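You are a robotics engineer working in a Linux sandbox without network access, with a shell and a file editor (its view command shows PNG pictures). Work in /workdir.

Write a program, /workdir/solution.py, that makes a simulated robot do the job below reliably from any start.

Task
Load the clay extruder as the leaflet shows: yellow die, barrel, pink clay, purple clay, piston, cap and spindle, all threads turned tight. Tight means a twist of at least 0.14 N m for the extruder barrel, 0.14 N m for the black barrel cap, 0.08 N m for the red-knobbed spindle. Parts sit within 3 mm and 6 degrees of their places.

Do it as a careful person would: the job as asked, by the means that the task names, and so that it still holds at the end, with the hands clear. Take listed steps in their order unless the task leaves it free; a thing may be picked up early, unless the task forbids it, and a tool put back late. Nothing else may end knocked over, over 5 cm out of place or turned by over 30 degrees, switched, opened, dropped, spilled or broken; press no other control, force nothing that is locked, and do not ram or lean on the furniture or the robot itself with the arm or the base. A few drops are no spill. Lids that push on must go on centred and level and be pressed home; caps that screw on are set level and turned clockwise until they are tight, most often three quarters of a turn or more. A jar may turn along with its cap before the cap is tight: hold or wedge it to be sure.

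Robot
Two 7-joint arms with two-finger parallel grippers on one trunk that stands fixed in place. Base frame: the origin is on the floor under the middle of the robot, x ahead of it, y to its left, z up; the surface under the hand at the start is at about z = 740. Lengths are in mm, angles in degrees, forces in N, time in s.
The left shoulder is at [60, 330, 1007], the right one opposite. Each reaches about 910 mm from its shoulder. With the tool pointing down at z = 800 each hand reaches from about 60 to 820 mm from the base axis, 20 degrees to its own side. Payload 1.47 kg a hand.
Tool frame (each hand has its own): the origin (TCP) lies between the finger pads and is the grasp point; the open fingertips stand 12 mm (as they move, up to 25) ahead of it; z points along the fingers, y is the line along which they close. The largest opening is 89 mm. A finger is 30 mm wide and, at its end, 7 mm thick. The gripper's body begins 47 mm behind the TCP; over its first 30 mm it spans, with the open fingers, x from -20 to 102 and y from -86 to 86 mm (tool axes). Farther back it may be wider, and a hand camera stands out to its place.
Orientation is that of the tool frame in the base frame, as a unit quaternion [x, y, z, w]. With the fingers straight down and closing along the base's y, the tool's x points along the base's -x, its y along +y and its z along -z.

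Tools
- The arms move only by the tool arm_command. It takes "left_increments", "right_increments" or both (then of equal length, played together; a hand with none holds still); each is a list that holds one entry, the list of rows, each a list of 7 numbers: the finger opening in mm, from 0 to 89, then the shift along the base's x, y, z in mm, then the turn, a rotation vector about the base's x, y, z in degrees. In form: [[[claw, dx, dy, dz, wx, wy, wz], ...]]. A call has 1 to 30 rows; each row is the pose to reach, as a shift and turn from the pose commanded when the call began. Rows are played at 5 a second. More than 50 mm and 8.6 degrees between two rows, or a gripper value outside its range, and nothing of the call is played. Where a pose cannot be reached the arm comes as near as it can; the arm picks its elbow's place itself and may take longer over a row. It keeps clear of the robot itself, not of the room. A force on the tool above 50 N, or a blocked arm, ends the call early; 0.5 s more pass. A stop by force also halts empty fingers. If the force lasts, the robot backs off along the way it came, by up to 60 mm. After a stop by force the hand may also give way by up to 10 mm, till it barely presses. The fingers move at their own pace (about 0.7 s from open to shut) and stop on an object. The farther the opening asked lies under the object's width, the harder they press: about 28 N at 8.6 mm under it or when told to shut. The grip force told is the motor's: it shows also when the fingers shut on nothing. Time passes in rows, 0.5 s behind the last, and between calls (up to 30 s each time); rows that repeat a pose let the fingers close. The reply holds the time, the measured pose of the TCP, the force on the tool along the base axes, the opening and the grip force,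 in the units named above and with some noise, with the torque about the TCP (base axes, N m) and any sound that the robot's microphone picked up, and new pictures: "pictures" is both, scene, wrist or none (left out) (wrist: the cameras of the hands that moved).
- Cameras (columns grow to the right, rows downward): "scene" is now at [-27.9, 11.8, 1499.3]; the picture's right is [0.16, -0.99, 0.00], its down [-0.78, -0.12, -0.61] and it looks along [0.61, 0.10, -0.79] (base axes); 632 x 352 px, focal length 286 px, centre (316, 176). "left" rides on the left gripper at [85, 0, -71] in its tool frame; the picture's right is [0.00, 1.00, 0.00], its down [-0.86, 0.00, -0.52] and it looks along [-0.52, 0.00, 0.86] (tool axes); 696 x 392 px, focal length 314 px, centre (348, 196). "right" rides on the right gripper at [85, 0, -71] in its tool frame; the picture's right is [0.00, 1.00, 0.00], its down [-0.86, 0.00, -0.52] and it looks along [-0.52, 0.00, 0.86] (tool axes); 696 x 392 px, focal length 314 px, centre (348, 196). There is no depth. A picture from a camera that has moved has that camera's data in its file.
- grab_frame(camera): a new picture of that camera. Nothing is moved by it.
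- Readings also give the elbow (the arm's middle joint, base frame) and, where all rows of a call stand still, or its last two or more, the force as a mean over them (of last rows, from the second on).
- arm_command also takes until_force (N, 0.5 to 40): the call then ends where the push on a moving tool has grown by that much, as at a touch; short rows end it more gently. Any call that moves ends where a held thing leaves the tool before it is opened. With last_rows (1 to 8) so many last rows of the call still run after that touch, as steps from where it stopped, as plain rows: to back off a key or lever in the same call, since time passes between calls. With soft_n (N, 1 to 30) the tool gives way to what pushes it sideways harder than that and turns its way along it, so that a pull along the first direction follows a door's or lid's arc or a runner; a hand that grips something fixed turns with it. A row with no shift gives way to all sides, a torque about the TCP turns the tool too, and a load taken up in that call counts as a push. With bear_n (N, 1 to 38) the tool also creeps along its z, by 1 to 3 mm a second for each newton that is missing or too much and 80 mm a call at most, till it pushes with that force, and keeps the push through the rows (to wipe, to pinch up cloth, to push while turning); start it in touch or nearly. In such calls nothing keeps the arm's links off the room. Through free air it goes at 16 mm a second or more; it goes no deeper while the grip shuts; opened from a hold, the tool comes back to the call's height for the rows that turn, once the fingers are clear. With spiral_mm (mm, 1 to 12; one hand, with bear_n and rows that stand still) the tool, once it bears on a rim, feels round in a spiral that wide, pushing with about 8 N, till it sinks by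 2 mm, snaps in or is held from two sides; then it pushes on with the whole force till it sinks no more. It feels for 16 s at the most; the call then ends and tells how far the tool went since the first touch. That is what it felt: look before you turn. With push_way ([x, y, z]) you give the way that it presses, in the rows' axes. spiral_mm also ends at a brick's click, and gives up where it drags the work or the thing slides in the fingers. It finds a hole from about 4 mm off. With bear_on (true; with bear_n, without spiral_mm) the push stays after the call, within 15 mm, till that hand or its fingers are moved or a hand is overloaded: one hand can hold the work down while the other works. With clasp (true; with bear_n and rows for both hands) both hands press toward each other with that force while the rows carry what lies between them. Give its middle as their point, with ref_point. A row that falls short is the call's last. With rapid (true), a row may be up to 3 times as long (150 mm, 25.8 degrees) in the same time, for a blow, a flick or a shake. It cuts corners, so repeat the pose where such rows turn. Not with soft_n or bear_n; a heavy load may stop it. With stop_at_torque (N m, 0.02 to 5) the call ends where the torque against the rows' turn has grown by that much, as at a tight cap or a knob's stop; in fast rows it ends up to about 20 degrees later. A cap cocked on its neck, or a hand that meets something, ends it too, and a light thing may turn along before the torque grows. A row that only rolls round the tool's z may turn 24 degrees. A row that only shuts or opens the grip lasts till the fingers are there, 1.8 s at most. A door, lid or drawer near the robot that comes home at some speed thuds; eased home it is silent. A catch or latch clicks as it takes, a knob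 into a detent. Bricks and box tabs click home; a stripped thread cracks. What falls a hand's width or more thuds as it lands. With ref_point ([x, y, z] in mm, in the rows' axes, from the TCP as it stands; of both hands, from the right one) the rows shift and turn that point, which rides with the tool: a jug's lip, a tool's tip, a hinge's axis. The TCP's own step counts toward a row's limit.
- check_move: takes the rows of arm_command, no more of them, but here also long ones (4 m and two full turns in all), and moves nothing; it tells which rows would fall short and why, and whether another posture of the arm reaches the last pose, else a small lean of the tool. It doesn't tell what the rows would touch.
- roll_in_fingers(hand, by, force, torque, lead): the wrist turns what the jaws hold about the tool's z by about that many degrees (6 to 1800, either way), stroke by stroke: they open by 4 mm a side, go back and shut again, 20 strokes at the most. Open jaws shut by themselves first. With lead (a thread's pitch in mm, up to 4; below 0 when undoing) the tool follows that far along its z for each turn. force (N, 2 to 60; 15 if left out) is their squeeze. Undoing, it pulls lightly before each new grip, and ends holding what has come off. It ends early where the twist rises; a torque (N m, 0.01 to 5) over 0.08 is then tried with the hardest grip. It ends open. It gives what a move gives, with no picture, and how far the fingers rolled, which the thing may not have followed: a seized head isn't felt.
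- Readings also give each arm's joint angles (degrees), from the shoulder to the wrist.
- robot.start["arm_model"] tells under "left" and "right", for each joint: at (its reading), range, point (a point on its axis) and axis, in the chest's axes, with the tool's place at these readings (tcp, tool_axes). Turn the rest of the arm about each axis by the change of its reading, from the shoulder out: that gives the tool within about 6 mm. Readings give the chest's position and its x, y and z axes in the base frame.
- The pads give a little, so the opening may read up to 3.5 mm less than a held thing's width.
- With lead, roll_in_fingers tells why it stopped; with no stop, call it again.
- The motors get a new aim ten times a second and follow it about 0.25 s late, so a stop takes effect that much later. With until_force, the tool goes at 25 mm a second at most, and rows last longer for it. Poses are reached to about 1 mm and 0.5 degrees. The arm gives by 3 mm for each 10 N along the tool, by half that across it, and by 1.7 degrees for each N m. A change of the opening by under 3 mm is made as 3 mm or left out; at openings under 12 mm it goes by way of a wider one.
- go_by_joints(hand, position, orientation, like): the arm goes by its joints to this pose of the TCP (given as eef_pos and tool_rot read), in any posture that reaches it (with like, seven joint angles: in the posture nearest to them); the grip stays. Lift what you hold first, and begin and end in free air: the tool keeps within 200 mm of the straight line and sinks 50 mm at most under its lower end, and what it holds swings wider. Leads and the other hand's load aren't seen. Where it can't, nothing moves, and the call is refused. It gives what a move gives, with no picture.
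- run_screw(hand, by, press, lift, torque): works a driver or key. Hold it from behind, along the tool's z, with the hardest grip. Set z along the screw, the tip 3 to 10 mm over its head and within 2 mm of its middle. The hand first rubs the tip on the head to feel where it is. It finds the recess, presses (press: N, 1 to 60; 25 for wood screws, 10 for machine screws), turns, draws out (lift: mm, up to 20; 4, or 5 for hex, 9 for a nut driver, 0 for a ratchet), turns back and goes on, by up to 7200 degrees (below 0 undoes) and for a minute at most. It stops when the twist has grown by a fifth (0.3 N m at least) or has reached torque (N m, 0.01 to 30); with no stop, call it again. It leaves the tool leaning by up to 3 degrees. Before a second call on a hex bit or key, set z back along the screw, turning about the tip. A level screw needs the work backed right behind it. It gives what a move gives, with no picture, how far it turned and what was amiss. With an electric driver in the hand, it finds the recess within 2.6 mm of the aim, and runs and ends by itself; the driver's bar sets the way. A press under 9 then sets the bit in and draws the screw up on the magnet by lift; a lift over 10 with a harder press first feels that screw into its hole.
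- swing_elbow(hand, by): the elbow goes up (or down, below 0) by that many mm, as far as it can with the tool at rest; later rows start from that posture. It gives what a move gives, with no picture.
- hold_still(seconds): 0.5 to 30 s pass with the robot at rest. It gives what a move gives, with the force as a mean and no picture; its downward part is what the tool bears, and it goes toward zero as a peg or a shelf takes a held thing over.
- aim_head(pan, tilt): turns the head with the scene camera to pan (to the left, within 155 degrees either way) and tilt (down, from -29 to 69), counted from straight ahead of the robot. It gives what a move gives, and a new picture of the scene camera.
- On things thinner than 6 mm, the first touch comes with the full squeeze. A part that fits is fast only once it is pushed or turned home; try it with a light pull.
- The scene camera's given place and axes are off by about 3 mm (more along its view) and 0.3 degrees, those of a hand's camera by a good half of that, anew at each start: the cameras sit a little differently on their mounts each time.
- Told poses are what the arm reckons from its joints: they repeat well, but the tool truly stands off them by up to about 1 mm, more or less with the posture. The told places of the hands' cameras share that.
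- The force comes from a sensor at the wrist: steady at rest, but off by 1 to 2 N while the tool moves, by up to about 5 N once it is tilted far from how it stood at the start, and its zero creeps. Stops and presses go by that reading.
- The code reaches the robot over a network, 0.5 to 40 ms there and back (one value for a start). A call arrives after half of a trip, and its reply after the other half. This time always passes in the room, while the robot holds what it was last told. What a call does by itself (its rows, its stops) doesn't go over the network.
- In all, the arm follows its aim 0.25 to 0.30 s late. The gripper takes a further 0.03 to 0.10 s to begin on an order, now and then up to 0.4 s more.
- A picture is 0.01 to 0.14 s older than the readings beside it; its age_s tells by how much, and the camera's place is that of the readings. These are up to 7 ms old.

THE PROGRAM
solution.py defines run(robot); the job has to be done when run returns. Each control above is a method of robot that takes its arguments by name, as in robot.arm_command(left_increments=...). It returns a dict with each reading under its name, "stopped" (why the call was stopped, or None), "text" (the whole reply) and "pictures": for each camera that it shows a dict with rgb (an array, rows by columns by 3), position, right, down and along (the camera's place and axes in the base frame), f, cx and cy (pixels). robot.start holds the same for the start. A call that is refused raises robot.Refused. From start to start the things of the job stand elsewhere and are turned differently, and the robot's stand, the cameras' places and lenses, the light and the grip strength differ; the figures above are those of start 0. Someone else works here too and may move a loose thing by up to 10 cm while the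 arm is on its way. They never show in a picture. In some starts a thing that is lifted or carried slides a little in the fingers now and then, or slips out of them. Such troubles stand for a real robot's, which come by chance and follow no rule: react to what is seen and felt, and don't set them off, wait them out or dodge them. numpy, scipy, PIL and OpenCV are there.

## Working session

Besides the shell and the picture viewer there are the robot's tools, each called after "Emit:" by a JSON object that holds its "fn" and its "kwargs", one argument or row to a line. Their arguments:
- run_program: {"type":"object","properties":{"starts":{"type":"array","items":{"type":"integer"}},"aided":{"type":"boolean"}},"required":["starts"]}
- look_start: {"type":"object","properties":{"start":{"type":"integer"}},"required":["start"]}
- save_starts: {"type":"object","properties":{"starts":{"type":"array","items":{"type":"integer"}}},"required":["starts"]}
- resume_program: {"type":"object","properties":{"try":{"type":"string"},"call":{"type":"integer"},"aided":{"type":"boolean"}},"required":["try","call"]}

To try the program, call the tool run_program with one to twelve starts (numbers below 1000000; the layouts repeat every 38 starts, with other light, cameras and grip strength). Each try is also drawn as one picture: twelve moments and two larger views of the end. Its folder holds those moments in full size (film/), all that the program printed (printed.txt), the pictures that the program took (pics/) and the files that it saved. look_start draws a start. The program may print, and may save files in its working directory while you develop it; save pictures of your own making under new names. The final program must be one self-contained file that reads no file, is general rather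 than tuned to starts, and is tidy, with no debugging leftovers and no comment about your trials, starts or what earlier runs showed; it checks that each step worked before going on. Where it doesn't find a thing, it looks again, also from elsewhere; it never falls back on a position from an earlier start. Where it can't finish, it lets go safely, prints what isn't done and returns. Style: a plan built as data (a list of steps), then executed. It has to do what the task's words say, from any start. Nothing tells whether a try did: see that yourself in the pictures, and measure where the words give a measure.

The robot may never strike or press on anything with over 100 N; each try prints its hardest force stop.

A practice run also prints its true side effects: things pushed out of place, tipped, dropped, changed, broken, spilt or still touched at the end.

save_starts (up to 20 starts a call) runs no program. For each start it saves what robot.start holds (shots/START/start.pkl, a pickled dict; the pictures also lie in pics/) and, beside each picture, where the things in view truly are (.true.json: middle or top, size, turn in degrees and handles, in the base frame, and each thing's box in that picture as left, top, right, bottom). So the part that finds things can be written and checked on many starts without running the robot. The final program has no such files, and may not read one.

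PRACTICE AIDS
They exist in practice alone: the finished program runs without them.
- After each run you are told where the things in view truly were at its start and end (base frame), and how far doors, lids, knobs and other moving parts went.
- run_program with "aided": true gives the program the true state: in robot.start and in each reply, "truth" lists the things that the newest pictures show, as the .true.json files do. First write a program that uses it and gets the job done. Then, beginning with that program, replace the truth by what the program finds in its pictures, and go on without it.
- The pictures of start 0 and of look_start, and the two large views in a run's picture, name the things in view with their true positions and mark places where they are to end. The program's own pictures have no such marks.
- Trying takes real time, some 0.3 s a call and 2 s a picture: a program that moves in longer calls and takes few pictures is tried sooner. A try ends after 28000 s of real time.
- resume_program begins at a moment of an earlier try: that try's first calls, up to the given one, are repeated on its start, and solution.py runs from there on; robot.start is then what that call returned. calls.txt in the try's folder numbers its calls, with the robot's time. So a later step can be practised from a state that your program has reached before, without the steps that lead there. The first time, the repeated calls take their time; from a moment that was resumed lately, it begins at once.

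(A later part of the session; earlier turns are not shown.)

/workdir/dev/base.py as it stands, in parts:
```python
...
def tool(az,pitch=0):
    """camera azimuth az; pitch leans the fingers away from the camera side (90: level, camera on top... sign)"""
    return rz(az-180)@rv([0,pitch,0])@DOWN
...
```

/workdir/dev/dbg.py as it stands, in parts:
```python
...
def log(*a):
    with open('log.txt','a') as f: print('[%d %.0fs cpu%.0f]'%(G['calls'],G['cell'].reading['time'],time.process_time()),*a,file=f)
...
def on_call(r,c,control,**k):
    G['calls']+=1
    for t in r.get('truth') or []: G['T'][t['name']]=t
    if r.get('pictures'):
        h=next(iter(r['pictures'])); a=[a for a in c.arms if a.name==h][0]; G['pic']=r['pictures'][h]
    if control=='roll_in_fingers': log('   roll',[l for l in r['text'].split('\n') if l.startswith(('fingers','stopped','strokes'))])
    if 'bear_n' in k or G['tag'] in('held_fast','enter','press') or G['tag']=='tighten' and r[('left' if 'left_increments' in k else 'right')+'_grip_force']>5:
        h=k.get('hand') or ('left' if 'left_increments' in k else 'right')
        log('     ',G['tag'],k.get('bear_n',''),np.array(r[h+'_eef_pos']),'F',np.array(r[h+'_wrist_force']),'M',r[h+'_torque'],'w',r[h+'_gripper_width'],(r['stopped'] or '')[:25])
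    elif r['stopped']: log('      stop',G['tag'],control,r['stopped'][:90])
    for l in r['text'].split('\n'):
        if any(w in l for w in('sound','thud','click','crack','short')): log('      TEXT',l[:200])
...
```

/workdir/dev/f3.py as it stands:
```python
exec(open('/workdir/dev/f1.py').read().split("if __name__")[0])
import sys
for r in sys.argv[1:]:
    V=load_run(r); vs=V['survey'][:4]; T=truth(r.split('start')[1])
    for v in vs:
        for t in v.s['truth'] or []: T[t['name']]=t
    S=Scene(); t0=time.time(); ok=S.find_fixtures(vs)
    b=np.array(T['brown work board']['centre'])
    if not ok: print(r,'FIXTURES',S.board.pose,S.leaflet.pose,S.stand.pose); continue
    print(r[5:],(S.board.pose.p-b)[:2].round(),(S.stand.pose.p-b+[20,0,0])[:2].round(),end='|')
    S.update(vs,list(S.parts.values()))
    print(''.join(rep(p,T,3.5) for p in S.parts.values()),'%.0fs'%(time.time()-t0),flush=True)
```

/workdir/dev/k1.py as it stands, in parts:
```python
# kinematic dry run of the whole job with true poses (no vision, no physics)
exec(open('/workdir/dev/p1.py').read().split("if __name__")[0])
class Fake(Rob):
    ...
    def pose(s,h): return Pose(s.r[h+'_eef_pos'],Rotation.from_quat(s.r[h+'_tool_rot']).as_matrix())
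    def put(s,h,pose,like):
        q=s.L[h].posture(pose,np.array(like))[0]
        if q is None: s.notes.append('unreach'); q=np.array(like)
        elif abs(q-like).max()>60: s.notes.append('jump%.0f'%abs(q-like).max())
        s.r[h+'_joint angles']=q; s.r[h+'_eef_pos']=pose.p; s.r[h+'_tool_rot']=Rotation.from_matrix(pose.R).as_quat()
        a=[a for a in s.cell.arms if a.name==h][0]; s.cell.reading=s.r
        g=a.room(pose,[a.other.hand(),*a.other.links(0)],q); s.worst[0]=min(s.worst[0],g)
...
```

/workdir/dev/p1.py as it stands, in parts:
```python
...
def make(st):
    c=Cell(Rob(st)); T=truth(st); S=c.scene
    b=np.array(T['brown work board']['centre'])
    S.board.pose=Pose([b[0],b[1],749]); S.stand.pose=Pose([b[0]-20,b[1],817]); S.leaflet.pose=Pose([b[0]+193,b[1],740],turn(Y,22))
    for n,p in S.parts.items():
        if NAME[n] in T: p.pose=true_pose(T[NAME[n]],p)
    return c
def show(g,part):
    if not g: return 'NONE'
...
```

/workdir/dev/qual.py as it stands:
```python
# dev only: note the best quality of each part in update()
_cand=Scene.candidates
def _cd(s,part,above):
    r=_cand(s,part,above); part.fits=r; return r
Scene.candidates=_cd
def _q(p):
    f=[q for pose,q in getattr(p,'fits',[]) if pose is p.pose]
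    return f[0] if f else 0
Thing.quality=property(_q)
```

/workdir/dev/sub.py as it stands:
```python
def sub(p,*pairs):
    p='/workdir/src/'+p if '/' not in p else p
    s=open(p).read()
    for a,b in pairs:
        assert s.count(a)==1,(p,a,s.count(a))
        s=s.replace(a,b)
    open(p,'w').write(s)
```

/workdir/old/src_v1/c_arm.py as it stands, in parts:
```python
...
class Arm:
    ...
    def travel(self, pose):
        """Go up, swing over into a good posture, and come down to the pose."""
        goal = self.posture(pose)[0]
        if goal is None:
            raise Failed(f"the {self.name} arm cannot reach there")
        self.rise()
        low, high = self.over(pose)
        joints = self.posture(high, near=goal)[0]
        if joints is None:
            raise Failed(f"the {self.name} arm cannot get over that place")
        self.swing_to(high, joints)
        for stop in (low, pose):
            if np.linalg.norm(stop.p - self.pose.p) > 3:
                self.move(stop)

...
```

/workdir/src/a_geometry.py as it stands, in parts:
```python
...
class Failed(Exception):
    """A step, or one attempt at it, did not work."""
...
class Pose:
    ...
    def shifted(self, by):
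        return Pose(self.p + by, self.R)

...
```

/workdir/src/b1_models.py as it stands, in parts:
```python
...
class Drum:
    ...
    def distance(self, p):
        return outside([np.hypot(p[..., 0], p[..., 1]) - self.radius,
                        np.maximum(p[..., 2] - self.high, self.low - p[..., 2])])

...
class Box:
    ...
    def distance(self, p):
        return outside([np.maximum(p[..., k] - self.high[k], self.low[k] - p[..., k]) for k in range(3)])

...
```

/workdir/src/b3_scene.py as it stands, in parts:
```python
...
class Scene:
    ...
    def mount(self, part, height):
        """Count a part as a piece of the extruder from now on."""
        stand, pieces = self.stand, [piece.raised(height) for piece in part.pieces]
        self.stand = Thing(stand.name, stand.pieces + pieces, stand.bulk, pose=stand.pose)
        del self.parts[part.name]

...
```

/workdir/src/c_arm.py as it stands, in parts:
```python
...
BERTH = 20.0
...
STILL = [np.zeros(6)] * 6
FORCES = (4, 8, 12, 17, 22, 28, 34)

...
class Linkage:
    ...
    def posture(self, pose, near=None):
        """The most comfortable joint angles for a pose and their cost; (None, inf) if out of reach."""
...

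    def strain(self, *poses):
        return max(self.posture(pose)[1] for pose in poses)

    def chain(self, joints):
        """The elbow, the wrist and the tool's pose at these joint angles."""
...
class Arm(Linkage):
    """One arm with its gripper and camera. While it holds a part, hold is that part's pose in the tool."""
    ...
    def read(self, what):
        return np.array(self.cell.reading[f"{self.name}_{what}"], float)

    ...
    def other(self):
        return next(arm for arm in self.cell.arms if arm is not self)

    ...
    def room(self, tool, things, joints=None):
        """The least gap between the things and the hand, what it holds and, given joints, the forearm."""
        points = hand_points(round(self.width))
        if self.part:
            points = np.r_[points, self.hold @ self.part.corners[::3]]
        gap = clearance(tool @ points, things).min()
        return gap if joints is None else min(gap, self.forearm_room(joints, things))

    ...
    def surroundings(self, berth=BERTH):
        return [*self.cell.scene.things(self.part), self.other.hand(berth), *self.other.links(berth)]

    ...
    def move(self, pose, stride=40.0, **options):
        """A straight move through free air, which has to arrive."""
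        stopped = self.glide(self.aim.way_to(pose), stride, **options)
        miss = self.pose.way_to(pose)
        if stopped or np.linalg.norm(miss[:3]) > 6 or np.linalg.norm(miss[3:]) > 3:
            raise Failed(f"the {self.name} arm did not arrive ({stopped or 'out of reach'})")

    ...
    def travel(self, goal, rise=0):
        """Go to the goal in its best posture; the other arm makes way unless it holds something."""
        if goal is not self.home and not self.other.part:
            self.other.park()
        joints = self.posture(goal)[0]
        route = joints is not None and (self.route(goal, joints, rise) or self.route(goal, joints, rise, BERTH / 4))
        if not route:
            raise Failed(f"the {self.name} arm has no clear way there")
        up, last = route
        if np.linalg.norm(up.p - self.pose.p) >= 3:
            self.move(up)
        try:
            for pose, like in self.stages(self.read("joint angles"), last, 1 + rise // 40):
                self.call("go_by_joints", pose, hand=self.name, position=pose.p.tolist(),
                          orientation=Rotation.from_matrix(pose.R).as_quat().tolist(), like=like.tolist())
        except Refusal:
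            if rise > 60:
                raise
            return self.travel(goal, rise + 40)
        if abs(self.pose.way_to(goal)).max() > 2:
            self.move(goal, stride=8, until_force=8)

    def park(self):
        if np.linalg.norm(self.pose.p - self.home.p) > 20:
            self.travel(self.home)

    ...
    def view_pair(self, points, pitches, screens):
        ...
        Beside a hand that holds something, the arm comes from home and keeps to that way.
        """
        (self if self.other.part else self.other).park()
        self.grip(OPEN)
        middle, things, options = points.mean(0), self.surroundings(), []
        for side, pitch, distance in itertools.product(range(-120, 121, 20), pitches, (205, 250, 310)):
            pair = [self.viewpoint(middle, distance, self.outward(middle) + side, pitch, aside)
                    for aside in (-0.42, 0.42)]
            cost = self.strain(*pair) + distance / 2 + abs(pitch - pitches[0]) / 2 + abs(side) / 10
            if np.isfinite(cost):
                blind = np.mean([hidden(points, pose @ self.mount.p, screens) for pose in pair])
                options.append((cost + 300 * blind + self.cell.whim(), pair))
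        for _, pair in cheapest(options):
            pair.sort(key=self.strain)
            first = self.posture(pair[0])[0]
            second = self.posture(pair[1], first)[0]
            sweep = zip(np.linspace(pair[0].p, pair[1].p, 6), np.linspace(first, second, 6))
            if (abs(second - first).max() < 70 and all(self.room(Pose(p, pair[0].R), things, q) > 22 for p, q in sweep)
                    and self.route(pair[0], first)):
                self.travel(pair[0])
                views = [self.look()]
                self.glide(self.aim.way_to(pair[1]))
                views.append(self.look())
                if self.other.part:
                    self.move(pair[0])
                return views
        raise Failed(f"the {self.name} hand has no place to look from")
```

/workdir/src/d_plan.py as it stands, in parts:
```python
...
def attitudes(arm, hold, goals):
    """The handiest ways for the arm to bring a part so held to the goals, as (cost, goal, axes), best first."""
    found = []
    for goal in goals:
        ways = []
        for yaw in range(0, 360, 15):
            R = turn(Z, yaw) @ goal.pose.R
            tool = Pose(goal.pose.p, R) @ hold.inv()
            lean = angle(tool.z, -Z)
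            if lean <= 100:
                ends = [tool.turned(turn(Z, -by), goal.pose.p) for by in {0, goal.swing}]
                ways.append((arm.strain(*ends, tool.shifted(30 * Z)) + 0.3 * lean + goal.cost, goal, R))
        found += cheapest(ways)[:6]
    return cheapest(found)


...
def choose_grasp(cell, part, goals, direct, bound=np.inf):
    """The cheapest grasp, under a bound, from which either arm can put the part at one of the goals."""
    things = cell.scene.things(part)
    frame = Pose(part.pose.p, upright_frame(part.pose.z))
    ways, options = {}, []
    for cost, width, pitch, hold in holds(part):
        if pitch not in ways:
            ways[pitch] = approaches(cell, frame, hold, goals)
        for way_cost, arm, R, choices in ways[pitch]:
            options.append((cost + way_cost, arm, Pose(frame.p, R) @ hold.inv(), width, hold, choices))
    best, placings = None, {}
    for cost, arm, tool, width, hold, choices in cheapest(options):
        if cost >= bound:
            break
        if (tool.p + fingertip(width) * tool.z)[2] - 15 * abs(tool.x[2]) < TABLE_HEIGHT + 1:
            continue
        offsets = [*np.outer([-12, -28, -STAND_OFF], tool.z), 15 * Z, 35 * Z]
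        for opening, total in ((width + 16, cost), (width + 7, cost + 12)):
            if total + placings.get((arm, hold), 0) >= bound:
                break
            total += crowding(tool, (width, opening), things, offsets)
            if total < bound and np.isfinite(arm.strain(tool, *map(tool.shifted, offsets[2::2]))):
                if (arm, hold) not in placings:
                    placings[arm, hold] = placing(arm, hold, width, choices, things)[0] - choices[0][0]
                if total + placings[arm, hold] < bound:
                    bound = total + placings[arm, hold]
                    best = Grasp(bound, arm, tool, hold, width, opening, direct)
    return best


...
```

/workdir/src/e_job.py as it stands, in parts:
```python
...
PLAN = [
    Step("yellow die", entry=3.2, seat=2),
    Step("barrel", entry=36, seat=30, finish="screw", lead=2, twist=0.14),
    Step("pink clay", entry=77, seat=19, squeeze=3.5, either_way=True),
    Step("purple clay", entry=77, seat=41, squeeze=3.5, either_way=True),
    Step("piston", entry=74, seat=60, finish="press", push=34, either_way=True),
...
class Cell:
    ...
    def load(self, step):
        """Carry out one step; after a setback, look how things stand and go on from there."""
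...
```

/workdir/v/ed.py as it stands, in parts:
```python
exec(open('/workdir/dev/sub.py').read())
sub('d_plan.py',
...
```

```bash
cd /workdir && python - <<'E'
exec(open('/workdir/dev/sub.py').read())
sub('/workdir/dev/p1.py',("    return c\n","    while min(S.leaflet.distance(p.pose@p.skin).min() for p in S.parts.values() if p.pose)<3: S.leaflet.pose=S.leaflet.pose.shifted(2*X)\n    return c\n"))
E
nohup python dev/k1.py $(seq 0 2 37) > v/k0.txt 2>&1 &
cd /workdir; nohup python dev/k1.py $(seq 1 2 37) > v/k1.txt 2>&1 &
sleep 570; cd /workdir; cat v/k0.txt v/k1.txt | cut -c1-220 | grep -v "clay \[[^]]*\]\] gap [0-9]* [0-9]*s$\|cap \[[^]]*\]\] gap [0-9]* [0-9]*s$\|piston \[[^]]*\]\] gap [0-9]* [0-9]*s$"
```

```text
== 0
   yellow die [l c157 lean0 pit0 w24 o16 h[ 0. 24.]] gap 39 12s
   barrel [l c101 lean30 pit75 w29 o16 h[ 0. 20.]] gap 60 4s
   spindle [r c236 lean11 pit75 w34 o16 h[37. 29.]] gap 60 6s
== 2
   yellow die [l c160 lean0 pit0 w24 o16 h[ 0. 24.]] gap 60 12s
   barrel [l c100 lean36 pit60 w29 o16 h[-0. 20.]] gap 54 3s
   piston jump77 [l c131 lean0 pit0 w19 o16 h[ 0. 25.]] gap 47 16s
   spindle jump83 [r c121 lean18 pit75 w34 o16 h[32. 28.]] jump61 gap 60 6s
== 4
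   yellow die [l c142 lean0 pit0 w24 o16 h[ 0. 24.]] gap 43 16s
   barrel [l c79 lean21 pit75 w29 o16 h[ 0. 17.]] gap 60 3s
   piston [l c162 lean0 pit90 w19 o16 h[16. 20.]] jump85 gap 60 10s
   spindle [r c86 lean8 pit75 w34 o16 h[-19.  22.]] jump70 gap 60 5s
== 6
   yellow die [l c179 lean0 pit0 w24 o16 h[ 0. 24.]] gap 48 15s
   barrel [r c84 lean21 pit75 w29 o16 h[ 0. 17.]] gap 60 4s
   spindle [r c78 lean1 pit75 w8 o16 h[ 5. 19.]] jump164 gap 60 4s
== 8
   yellow die [l c169 lean0 pit0 w24 o16 h[ 0. 24.]] gap 48 16s
   barrel [r c87 lean36 pit60 w29 o16 h[-0. 20.]] jump64 gap 60 4s
   piston [r c112 lean0 pit0 w19 o16 h[ 0. 25.]] jump86 gap 48 22s
   spindle [r c67 lean9 pit60 w34 o16 h[-29.  34.]] gap 60 5s
== 10
   yellow die [l c194 lean0 pit0 w24 o16 h[ 0. 24.]] gap 25 14s
   barrel [r c80 lean21 pit75 w29 o16 h[ 0. 17.]] jump64 gap 60 4s
   spindle [r c76 lean2 pit75 w8 o16 h[ 5. 19.]] jump164 gap 60 4s
== 12
   yellow die [l c213 lean0 pit0 w24 o16 h[ 0. 24.]] unreach gap 57 24s
   barrel [r c149 lean6 pit90 w29 o16 h[-0. 17.]] gap 60 3s
   piston jump84 [r c128 lean0 pit0 w19 o16 h[ 0. 25.]] gap 42 19s
   cap jump67 [r c61 lean0 pit0 w38 o16 h[ 0. 20.]] gap 42 10s
   spindle [r c146 lean4 pit90 w34 o16 h[22. 19.]] gap 60 6s
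== 14
   yellow die [r c158 lean0 pit0 w24 o16 h[ 0. 24.]] gap 43 15s
   barrel [r c79 lean21 pit75 w29 o16 h[ 0. 17.]] gap 60 5s
   piston [r c102 lean0 pit0 w19 o16 h[ 0. 25.]] jump69 gap 45 14s
   cap [l c51 lean0 pit0 w38 o16 h[ 0. 20.]] jump71 gap 46 14s
   spindle [r c91 lean2 pit75 w8 o16 h[ 8. 17.]] gap 60 5s
== 16
   yellow die [l c162 lean0 pit0 w24 o16 h[ 0. 24.]] gap 53 22s
== 1
   yellow die [l c163 lean0 pit0 w24 o16 h[ 0. 24.]] gap 40 11s
   barrel [l c101 lean6 pit90 w29 o16 h[20. 17.]] gap 52 4s
   pink clay [l c41 lean0 pit0 w19 o16 h[ 0. 24.]] jump78 gap 42 7s
   spindle [r c93 lean2 pit75 w8 o16 h[-5. 19.]] gap 60 4s
== 3
   yellow die [l c150 lean0 pit0 w24 o16 h[ 0. 24.]] gap 39 13s
   barrel [l c89 lean36 pit60 w29 o16 h[-0. 20.]] gap 58 4s
   spindle [r c92 lean1 pit75 w34 o16 h[-27.  24.]] jump70 gap 60 3s
== 5
   yellow die [l c230 lean20 pit60 w24 o16 h[15. 23.]] gap 60 8s
   barrel [r c103 lean6 pit90 w29 o16 h[20. 17.]] gap 60 4s
   spindle [r c68 lean2 pit75 w34 o16 h[-31.  25.]] gap 60 4s
== 7
   yellow die [r c251 lean60 pit60 w24 o16 h[-15.  23.]] gap 58 16s
   barrel [r c101 lean6 pit90 w29 o16 h[15. 17.]] gap 60 4s
   purple clay jump61 [r c75 lean15 pit15 w19 o16 h[ 2. 25.]] gap 53 15s
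   spindle jump83 [r c71 lean2 pit75 w8 o16 h[ 5. 19.]] gap 60 4s
== 9
   yellow die [l c231 lean19 pit60 w24 o16 h[15. 23.]] gap 60 9s
   barrel [r c157 lean16 pit90 w29 o16 h[10. 20.]] gap 57 4s
   spindle [r c73 lean2 pit75 w8 o16 h[ 5. 19.]] gap 60 4s
== 11
   yellow die [l c253 lean60 pit60 w24 o16 h[-15.  23.]] gap 58 14s
   barrel [r c90 lean21 pit75 w29 o16 h[ 0. 17.]] gap 60 5s
   cap jump86 [r c43 lean0 pit0 w38 o16 h[ 0. 20.]] gap 25 11s
   spindle [r c67 lean16 pit60 w34 o16 h[-29.  30.]] gap 50 4s
== 13
   yellow die [l c159 lean0 pit0 w24 o16 h[ 0. 24.]] gap 43 15s
   barrel [l c72 lean21 pit75 w29 o16 h[ 0. 17.]] jump70 gap 48 5s
   purple clay [l c52 lean0 pit0 w19 o16 h[ 0. 23.]] jump68 gap 60 8s
   spindle [r c79 lean2 pit75 w8 o16 h[-5. 19.]] gap 60 5s
== 15
   yellow die [l c152 lean0 pit0 w24 o16 h[ 0. 24.]] gap 26 19s
   barrel [l c85 lean21 pit75 w29 o16 h[ 0. 17.]] gap 60 4s
   pink clay jump83 [r c47 lean0 pit0 w19 o16 h[ 0. 24.]] gap 55 17s
   spindle jump84 [r c69 lean16 pit60 w34 o16 h[-29.  34.]] jump60 jump77 gap 60 5s
```

```bash
sleep 575; cd /workdir; cat v/k0.txt v/k1.txt | cut -c1-220 | grep  "==\|Setback\|GIVEUP\|RELAY\|jump1[0-9][0-9]\|unreach\| c[2-9][0-9][0-9] \|gap [0-9] \|gap 1[0-9] \|gap -" | tr '\n' '|' | sed 's/|==/\n==/g'
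```

```text
== 0|   spindle [r c236 lean11 pit75 w34 o16 h[37. 29.]] gap 60 6s
== 2
== 4
== 6|   spindle [r c78 lean1 pit75 w8 o16 h[ 5. 19.]] jump164 gap 60 4s
== 8
== 10|   spindle [r c76 lean2 pit75 w8 o16 h[ 5. 19.]] jump164 gap 60 4s
== 12|   yellow die [l c213 lean0 pit0 w24 o16 h[ 0. 24.]] unreach gap 57 24s
== 14
== 16
== 18
== 20|   yellow die [l c230 lean14 pit60 w24 o16 h[15. 23.]] gap 60 9s
== 22|   yellow die [r c249 lean60 pit60 w24 o16 h[-15.  23.]] gap 58 17s
== 24|   yellow die [l c224 lean22 pit60 w24 o16 h[-15.  23.]] gap 58 9s|   spindle [r c100 lean2 pit75 w8 o16 h[ 8. 17.]] jump172 gap 60 5s
== 26|Setback: the right hand has no place to look from.
== 28
== 30
== 32|   barrel jump76 [r c210 lean16 pit90 w29 o16 h[-0. 20.]] gap 60 6s
== 1
== 3
== 5|   yellow die [l c230 lean20 pit60 w24 o16 h[15. 23.]] gap 60 8s
== 7|   yellow die [r c251 lean60 pit60 w24 o16 h[-15.  23.]] gap 58 16s
== 9|   yellow die [l c231 lean19 pit60 w24 o16 h[15. 23.]] gap 60 9s
== 11|   yellow die [l c253 lean60 pit60 w24 o16 h[-15.  23.]] gap 58 14s
== 13
== 15
== 17
== 19|   barrel [l c296 lean31 pit90 w29 o7 h[-0. 20.]] gap 60 7s
== 21|   yellow die [r c256 lean60 pit60 w24 o16 h[-15.  23.]] gap 60 16s|   spindle [r c72 lean2 pit75 w8 o16 h[ 5. 19.]] jump172 gap 60 4s
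== 23|   yellow die [l c172 lean0 pit0 w24 o16 h[ 0. 24.]] gap 9 17s
== 25
== 27|   yellow die [l c251 lean60 pit60 w24 o16 h[-15.  23.]] gap 58 17s
== 29
== 31|   yellow die [l c236 lean0 pit0 w24 o16 h[ 0. 24.]] gap 46 18s|
```

```bash
cd /workdir; sleep 100; cat > v/a.py <<'E'
exec(open('/workdir/dev/k1.py').read().split("if __name__")[0])
import traceback
def prep(st,k):
    c=make(st); c.robot.cell=c; R=c.robot; R.notes=[]
    for a in c.arms: a.park()
    for s in PLAN[:k]: c.scene.mount(c.scene.parts[s.part],s.seat)
    return c
_put=Fake.put
def put(s,h,pose,like):
    q0=np.array(s.r[h+'_joint angles']); w=s.worst[0]; _put(s,h,pose,like); q=s.r[h+'_joint angles']
    if abs(q-like).max()>60 or s.worst[0]<min(w,20): print(h,[f.name for f in traceback.extract_stack()[-9:-1]],pose.p,q0.round(),'->',q.round(),s.worst[0])
Fake.put=put
prep(6,6).load(PLAN[6]); prep(13,1).load(PLAN[1]); prep(14,4).load(PLAN[4]); prep(23,0).load(PLAN[0])
E
python v/a.py; cat v/k0.txt v/k1.txt | grep -A8 "== 3[3-7]" | cut -c1-150 | grep -v "clay\|cap\|piston"
```

```text
== 34
   yellow die [l c145 lean0 pit0 w24 o16 h[ 0. 24.]] jump83 gap 47 21s
   barrel [r c95 lean36 pit60 w29 o16 h[-4. 22.]] gap 60 4s
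   spindle [r c73 lean7 pit60 w34 o16 h[-21.  29.]] gap 59 4s
== 36
   yellow die [l c177 lean0 pit0 w24 o16 h[ 0. 24.]] gap 41 13s
   barrel [r c97 lean6 pit90 w29 o16 h[10. 17.]] gap 50 4s
== 1
   yellow die [l c163 lean0 pit0 w24 o16 h[ 0. 24.]] gap 40 11s
   barrel [l c101 lean6 pit90 w29 o16 h[20. 17.]] gap 52 4s
--
== 33
   yellow die [l c250 lean60 pit60 w24 o16 h[-15.  23.]] gap 58 15s
   barrel [r c91 lean6 pit90 w29 o16 h[10. 17.]] jump64 gap 60 4s
   spindle [r c74 lean2 pit75 w8 o16 h[ 5. 19.]] jump69 jump69 jump164 gap 60 4s
== 35
   yellow die [l c150 lean0 pit0 w24 o16 h[ 0. 24.]] gap 25 20s
   barrel [r c75 lean21 pit75 w29 o16 h[ 0. 17.]] gap 50 4sTraceback (most recent call last):
  File "/workdir/v/a.py", line 1, in <module>
    exec(open('/workdir/dev/k1.py').read().split("if __name__")[0])
    ~~~~^^^^^^^^^^^^^^^^^^^^^^^^^^^^^^^^^^^^^^^^^^^^^^^^^^^^^^^^^^^
  File "<string>", line 2
    exec(open('/workdir/dev/p1.py').read().split("
                                                 ^
SyntaxError: unterminated string literal (detected at line 2)
```

```bash
cd /workdir; sed -i '1s/.split("if __name__")\[0\]/.rsplit("if __name__",1)[0]/' v/a.py; python v/a.py
```

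```text
right ['load', 'insert', 'enter', 'bear', 'play', 'call', 'call', 'arm_command'] [559.37  39.06 929.44] [  37.   14.   -4.  126.  157.   37. -164.] -> [ 39.  31.  -1. 133.   3. -60.   0.] 60.0
left ['view_pair', 'travel', 'move', 'glide', 'play', 'call', 'call', 'arm_command'] [514.89 100.   930.05] [  24.   11.   18.  146. -132.   61.  -20.] -> [ -46.   -5.   86.  146. -127.   47.  -24.] 47.861456471036405
right ['insert', 'travel', 'move', 'glide', 'play', 'call', 'call', 'arm_command'] [ 526. -372.  962.] [ -8.   2.   3. 121.  -0.  56. -80.] -> [-77.   0.  72. 118.  -0.  62. -80.] 60.0
right ['park', 'travel', 'move', 'glide', 'play', 'call', 'call', 'arm_command'] [491.23 -99.2  927.14] [ 123.   71.  -64.  145. -138.   40. -132.] -> [ 132.   57.  -85.  150. -152.   35. -140.] 9.076507422276652
```

```bash
cd /workdir; cat > v/ed.py <<'E'
exec(open('/workdir/dev/sub.py').read())
sub('c_arm.py',
('''    def strain(self, *poses):
        return max(self.posture(pose)[1] for pose in poses)
''','''    def strain(self, first, *others):
        """The cost of holding a pose and of going on from it to the others, with no flip of the wrist."""
        joints, cost = self.posture(first)
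        for pose in others:
            then, more = self.posture(pose, joints) if np.isfinite(cost) else (None, np.inf)
            if then is None or abs(then - joints)[3:].max() > 80:
                return np.inf
            cost = max(cost, more - abs(then - joints).sum())
        return cost
'''),
('''        route = joints is not None and (self.route(goal, joints, rise) or self.route(goal, joints, rise, BERTH / 4))
        if not route:
''','''        if joints is None:
            raise Failed(f"the {self.name} arm does not reach there")
        roomy = self.route(goal, joints, rise)
        route = roomy or self.route(goal, joints, rise, BERTH / 4)
        if not route:
'''),
("            self.move(up)\n","            self.move(up, **{} if roomy else GUARDED)\n"),
("self.move(goal, stride=8, until_force=8)","self.move(goal, **GUARDED)"),
("FORCES = (4,",'GUARDED = {"stride": 8, "until_force": 8}\nFORCES = (4,'),
("and self.route(pair[0], first)):","and self.route(pair[0], first, berth=1.7 * BERTH)):"),
('''            cost = self.strain(*pair) + distance''','''            pair.sort(key=self.strain)
            cost = self.strain(*pair) + distance'''),
('''            pair.sort(key=self.strain)
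            first =''','''            first ='''))
sub('d_plan.py',("arm.strain(*ends, tool.shifted(30 * Z))","arm.strain(tool.shifted(20 * Z), *ends)"),
("np.isfinite(arm.strain(tool, *map(tool.shifted, offsets[2::2])))","np.isfinite(arm.strain(tool.shifted(offsets[2]), tool, tool.shifted(35 * Z)))"))
E
python v/ed.py; cat > v/b.py <<'E'
exec(open('/workdir/v/a.py').read().split("prep(6,6)")[0])
_vp=Arm.view_pair
def vp(a,*x):
    o=a.other
    if o.part: print('holder',o.pose.p,o.pose.z,o.read('joint angles').round(),o.chain(o.read('joint angles'))[:2])
    r=_vp(a,*x)
    if o.part: print('watcher',a.pose.p,a.pose.z,a.read('joint angles').round())
    return r
Arm.view_pair=vp
for st,k in ((6,6),(26,1),(23,0),(0,1),(36,1),(26,5)):
    t0=time.time(); c=prep(st,k); c.load(PLAN[k]); print(st,k,c.robot.notes,c.robot.worst,time.time()-t0)
E
python v/b.py
```

```text
holder [579.94  31.57 941.44] [-0.25  0.93 -0.26] [-9. 42. 32. 92. 61. 68. 56.] (array([ 290.27, -340.13, 1195.16]), array([ 577.93, -204.38, 1046.37]))
watcher [494.84 147.09 953.29] [ 0.02 -0.94 -0.34] [ -68.   17.   67.  131.   64.   64. -132.]
6 6 ['[r c84 lean1 pit75 w8 o16 h[-5. 19.]]'] [np.float64(60.0), 99] 4.91838002204895
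holder [616.38 135.07 881.58] [ 0.5   0.87 -0.  ] [ 63.  55. -25.  88. -64.  86. 136.] (array([ 203.32,  103.  , 1135.5 ]), array([447.26, -52.26, 936.25]))
Setback: the right hand has no place to look from.
holder [608.92 145.69 881.06] [ 0.93  0.25 -0.26] [   2.   22.   32.  131. -125.   65.  -32.] (array([ 210.91,  296.53, 1261.28]), array([ 384.34,  127.21, 1007.19]))
watcher [477.18 -16.22 890.87] [ 0.17  0.98 -0.09] [  80.   49.  -69.  140.  134.  111. -140.]
26 1 ['[l c123 lean6 pit90 w29 o16 h[-5. 17.]]', '[l c83 lean21 pit75 w29 o16 h[ 0. 17.]]'] [np.float64(43.37869934493769), 99] 7.84111213684082
holder [575.    -0.   856.67] [-0.  0. -1.] [  32.   33.    1.   89.   -1.   57. -132.] (array([ 233.77,  220.64, 1222.57]), array([ 511.26,   41.39, 1103.47]))
watcher [491.23 -99.2  824.28] [ 0.97  0.22 -0.09] [ 123.   71.  -64.  145. -138.   40. -132.]
right ['park', 'travel', 'move', 'glide', 'play', 'call', 'call', 'arm_command'] [491.23 -99.2  895.49] [ 123.   71.  -64.  145. -138.   40. -132.] -> [ 128.   58.  -78.  150. -148.   39. -140.] 9.076507422276652
23 0 ['[l c172 lean0 pit0 w24 o16 h[ 0. 24.]]'] [np.float64(9.076507422276652), 99] 18.484370231628418
holder [565.47 116.51 881.71] [ 0.48 -0.84 -0.26] [ 45.  21. -40. 136. 120.  70.  32.] (array([ 184.57,  253.99, 1266.34]), array([ 419.74,  288.38, 1007.84]))
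watcher [514.62 -13.35 871.68] [-0.16  0.93 -0.34] [ -22.   35.   40.  116.   64.   55. -136.]
0 1 ['[l c101 lean30 pit75 w29 o16 h[ 0. 20.]]'] [np.float64(60.0), 99] 5.381324768066406
holder [608.35 145.54 886.57] [ 0.97  0.26 -0.  ] [  47.   42.    4.  103. -140.   63.  -24.] (array([ 217.36, -155.4 , 1189.63]), array([377.96,  51.8 , 956.  ]))
watcher [501.2  266.1  864.68] [ 0.21 -0.97 -0.09] [ -79.   49.   58.  130.   52.   59. -144.]
36 1 ['[r c97 lean6 pit90 w29 o16 h[10. 17.]]'] [np.float64(50.30596041196905), 99] 4.506163120269775
holder [625.  150.  928.7] [-0.  0. -1.] [ 17.  26.   1.  89.  -1.  65. -72.] (array([ 225.87,  278.93, 1248.73]), array([ 552.72,  173.49, 1175.5 ]))
watcher [528.7   60.84 898.76] [ 0.17  0.98 -0.09] [  69.   41.  -52.  124.  132.   92. -140.]
26 5 ['[l c38 lean0 pit0 w38 o16 h[ 0. 20.]]'] [np.float64(26.934075679401353), 99] 7.961118936538696
```

```bash
cd /workdir; python - <<'E'
exec(open('/workdir/dev/sub.py').read())
sub('d_plan.py',('''                ways.append((arm.strain(tool.shifted(20 * Z), *ends) + 0.3 * lean + goal.cost, goal, R))
''','''                trespass = 80 * max(0, tool.z[1] * arm.side)
                ways.append((arm.strain(tool.shifted(20 * Z), *ends) + 0.3 * lean + trespass + goal.cost, goal, R))
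'''))
E
cat > v/b.py <<'E'
exec(open('/workdir/v/a.py').read().split("prep(6,6)")[0])
_r=Arm.route
def r(a,goal,joints,rise=0,berth=BERTH):
    o=_r(a,goal,joints,rise,berth)
    if a.other.part: print('route',a.pose.p,goal.p,berth,o and o[0].p,'present',a.room(a.pose,a.surroundings(0)), 'other cam',a.other.pose@[85,0,-70])
    return o
Arm.route=r
for st,k in ((23,0),(26,1)):
    t0=time.time(); c=prep(st,k); c.load(PLAN[k]); print(st,k,c.robot.notes,c.robot.worst,time.time()-t0)
E
python v/b.py
```

```text
route [ 380.  -420.1 1030. ] [ 501.13 -103.44  851.19] 34.0 [ 380.  -420.1 1100. ] present 60.0 other cam [597.    82.1  926.67]
route [ 380.  -420.1 1030. ] [ 501.13 -103.44  851.19] 20.0 [ 380.  -420.1 1030. ] present 60.0 other cam [597.    82.1  926.67]
route [ 501.13 -103.44  851.19] [ 380.  -420.1 1030. ] 20.0 [ 501.13 -103.44 1030.  ] present 60.0 other cam [597.    82.1  913.37]
23 0 ['[l c172 lean0 pit0 w24 o16 h[ 0. 24.]]'] [np.float64(25.395863649190943), 99] 13.551759958267212
route [ 380. -420. 1030.] [507.3  102.82 872.07] 34.0 [ 380. -420. 1030.] present 60.0 other cam [625.   237.23 966.58]
route [ 380. -420. 1030.] [507.3  102.82 872.07] 20.0 [ 380. -420. 1030.] present 60.0 other cam [625.   237.23 966.58]
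route [507.3  102.82 872.07] [ 380. -420. 1030.] 20.0 [ 507.3   102.82 1030.  ] present 60.0 other cam [625.   237.23 942.08]
26 1 ['[l c123 lean6 pit90 w29 o16 h[-5. 17.]]'] [np.float64(60.0), 99] 4.421997308731079
```

```bash
cd /workdir; printf '#!/bin/bash\ncd /workdir; ./mk dev/qual.py dev/dbg.py "$@"\n' > mkd; chmod +x mkd; python - <<'E'
exec(open('/workdir/dev/sub.py').read())
sub('/workdir/dev/dbg.py',("in('held_fast','enter','press')","in('held_fast','enter','press','push')"),
("    for l in r['text'].split('\\n'):\n        if any","    if 'other arm' in r['text'] or 'arm on' in r['text']: log('      CONTACT',r['stopped'])\n    for l in r['text'].split('\\n'):\n        if any"))
E
./mkd
```

```text
1643 solution.py
```

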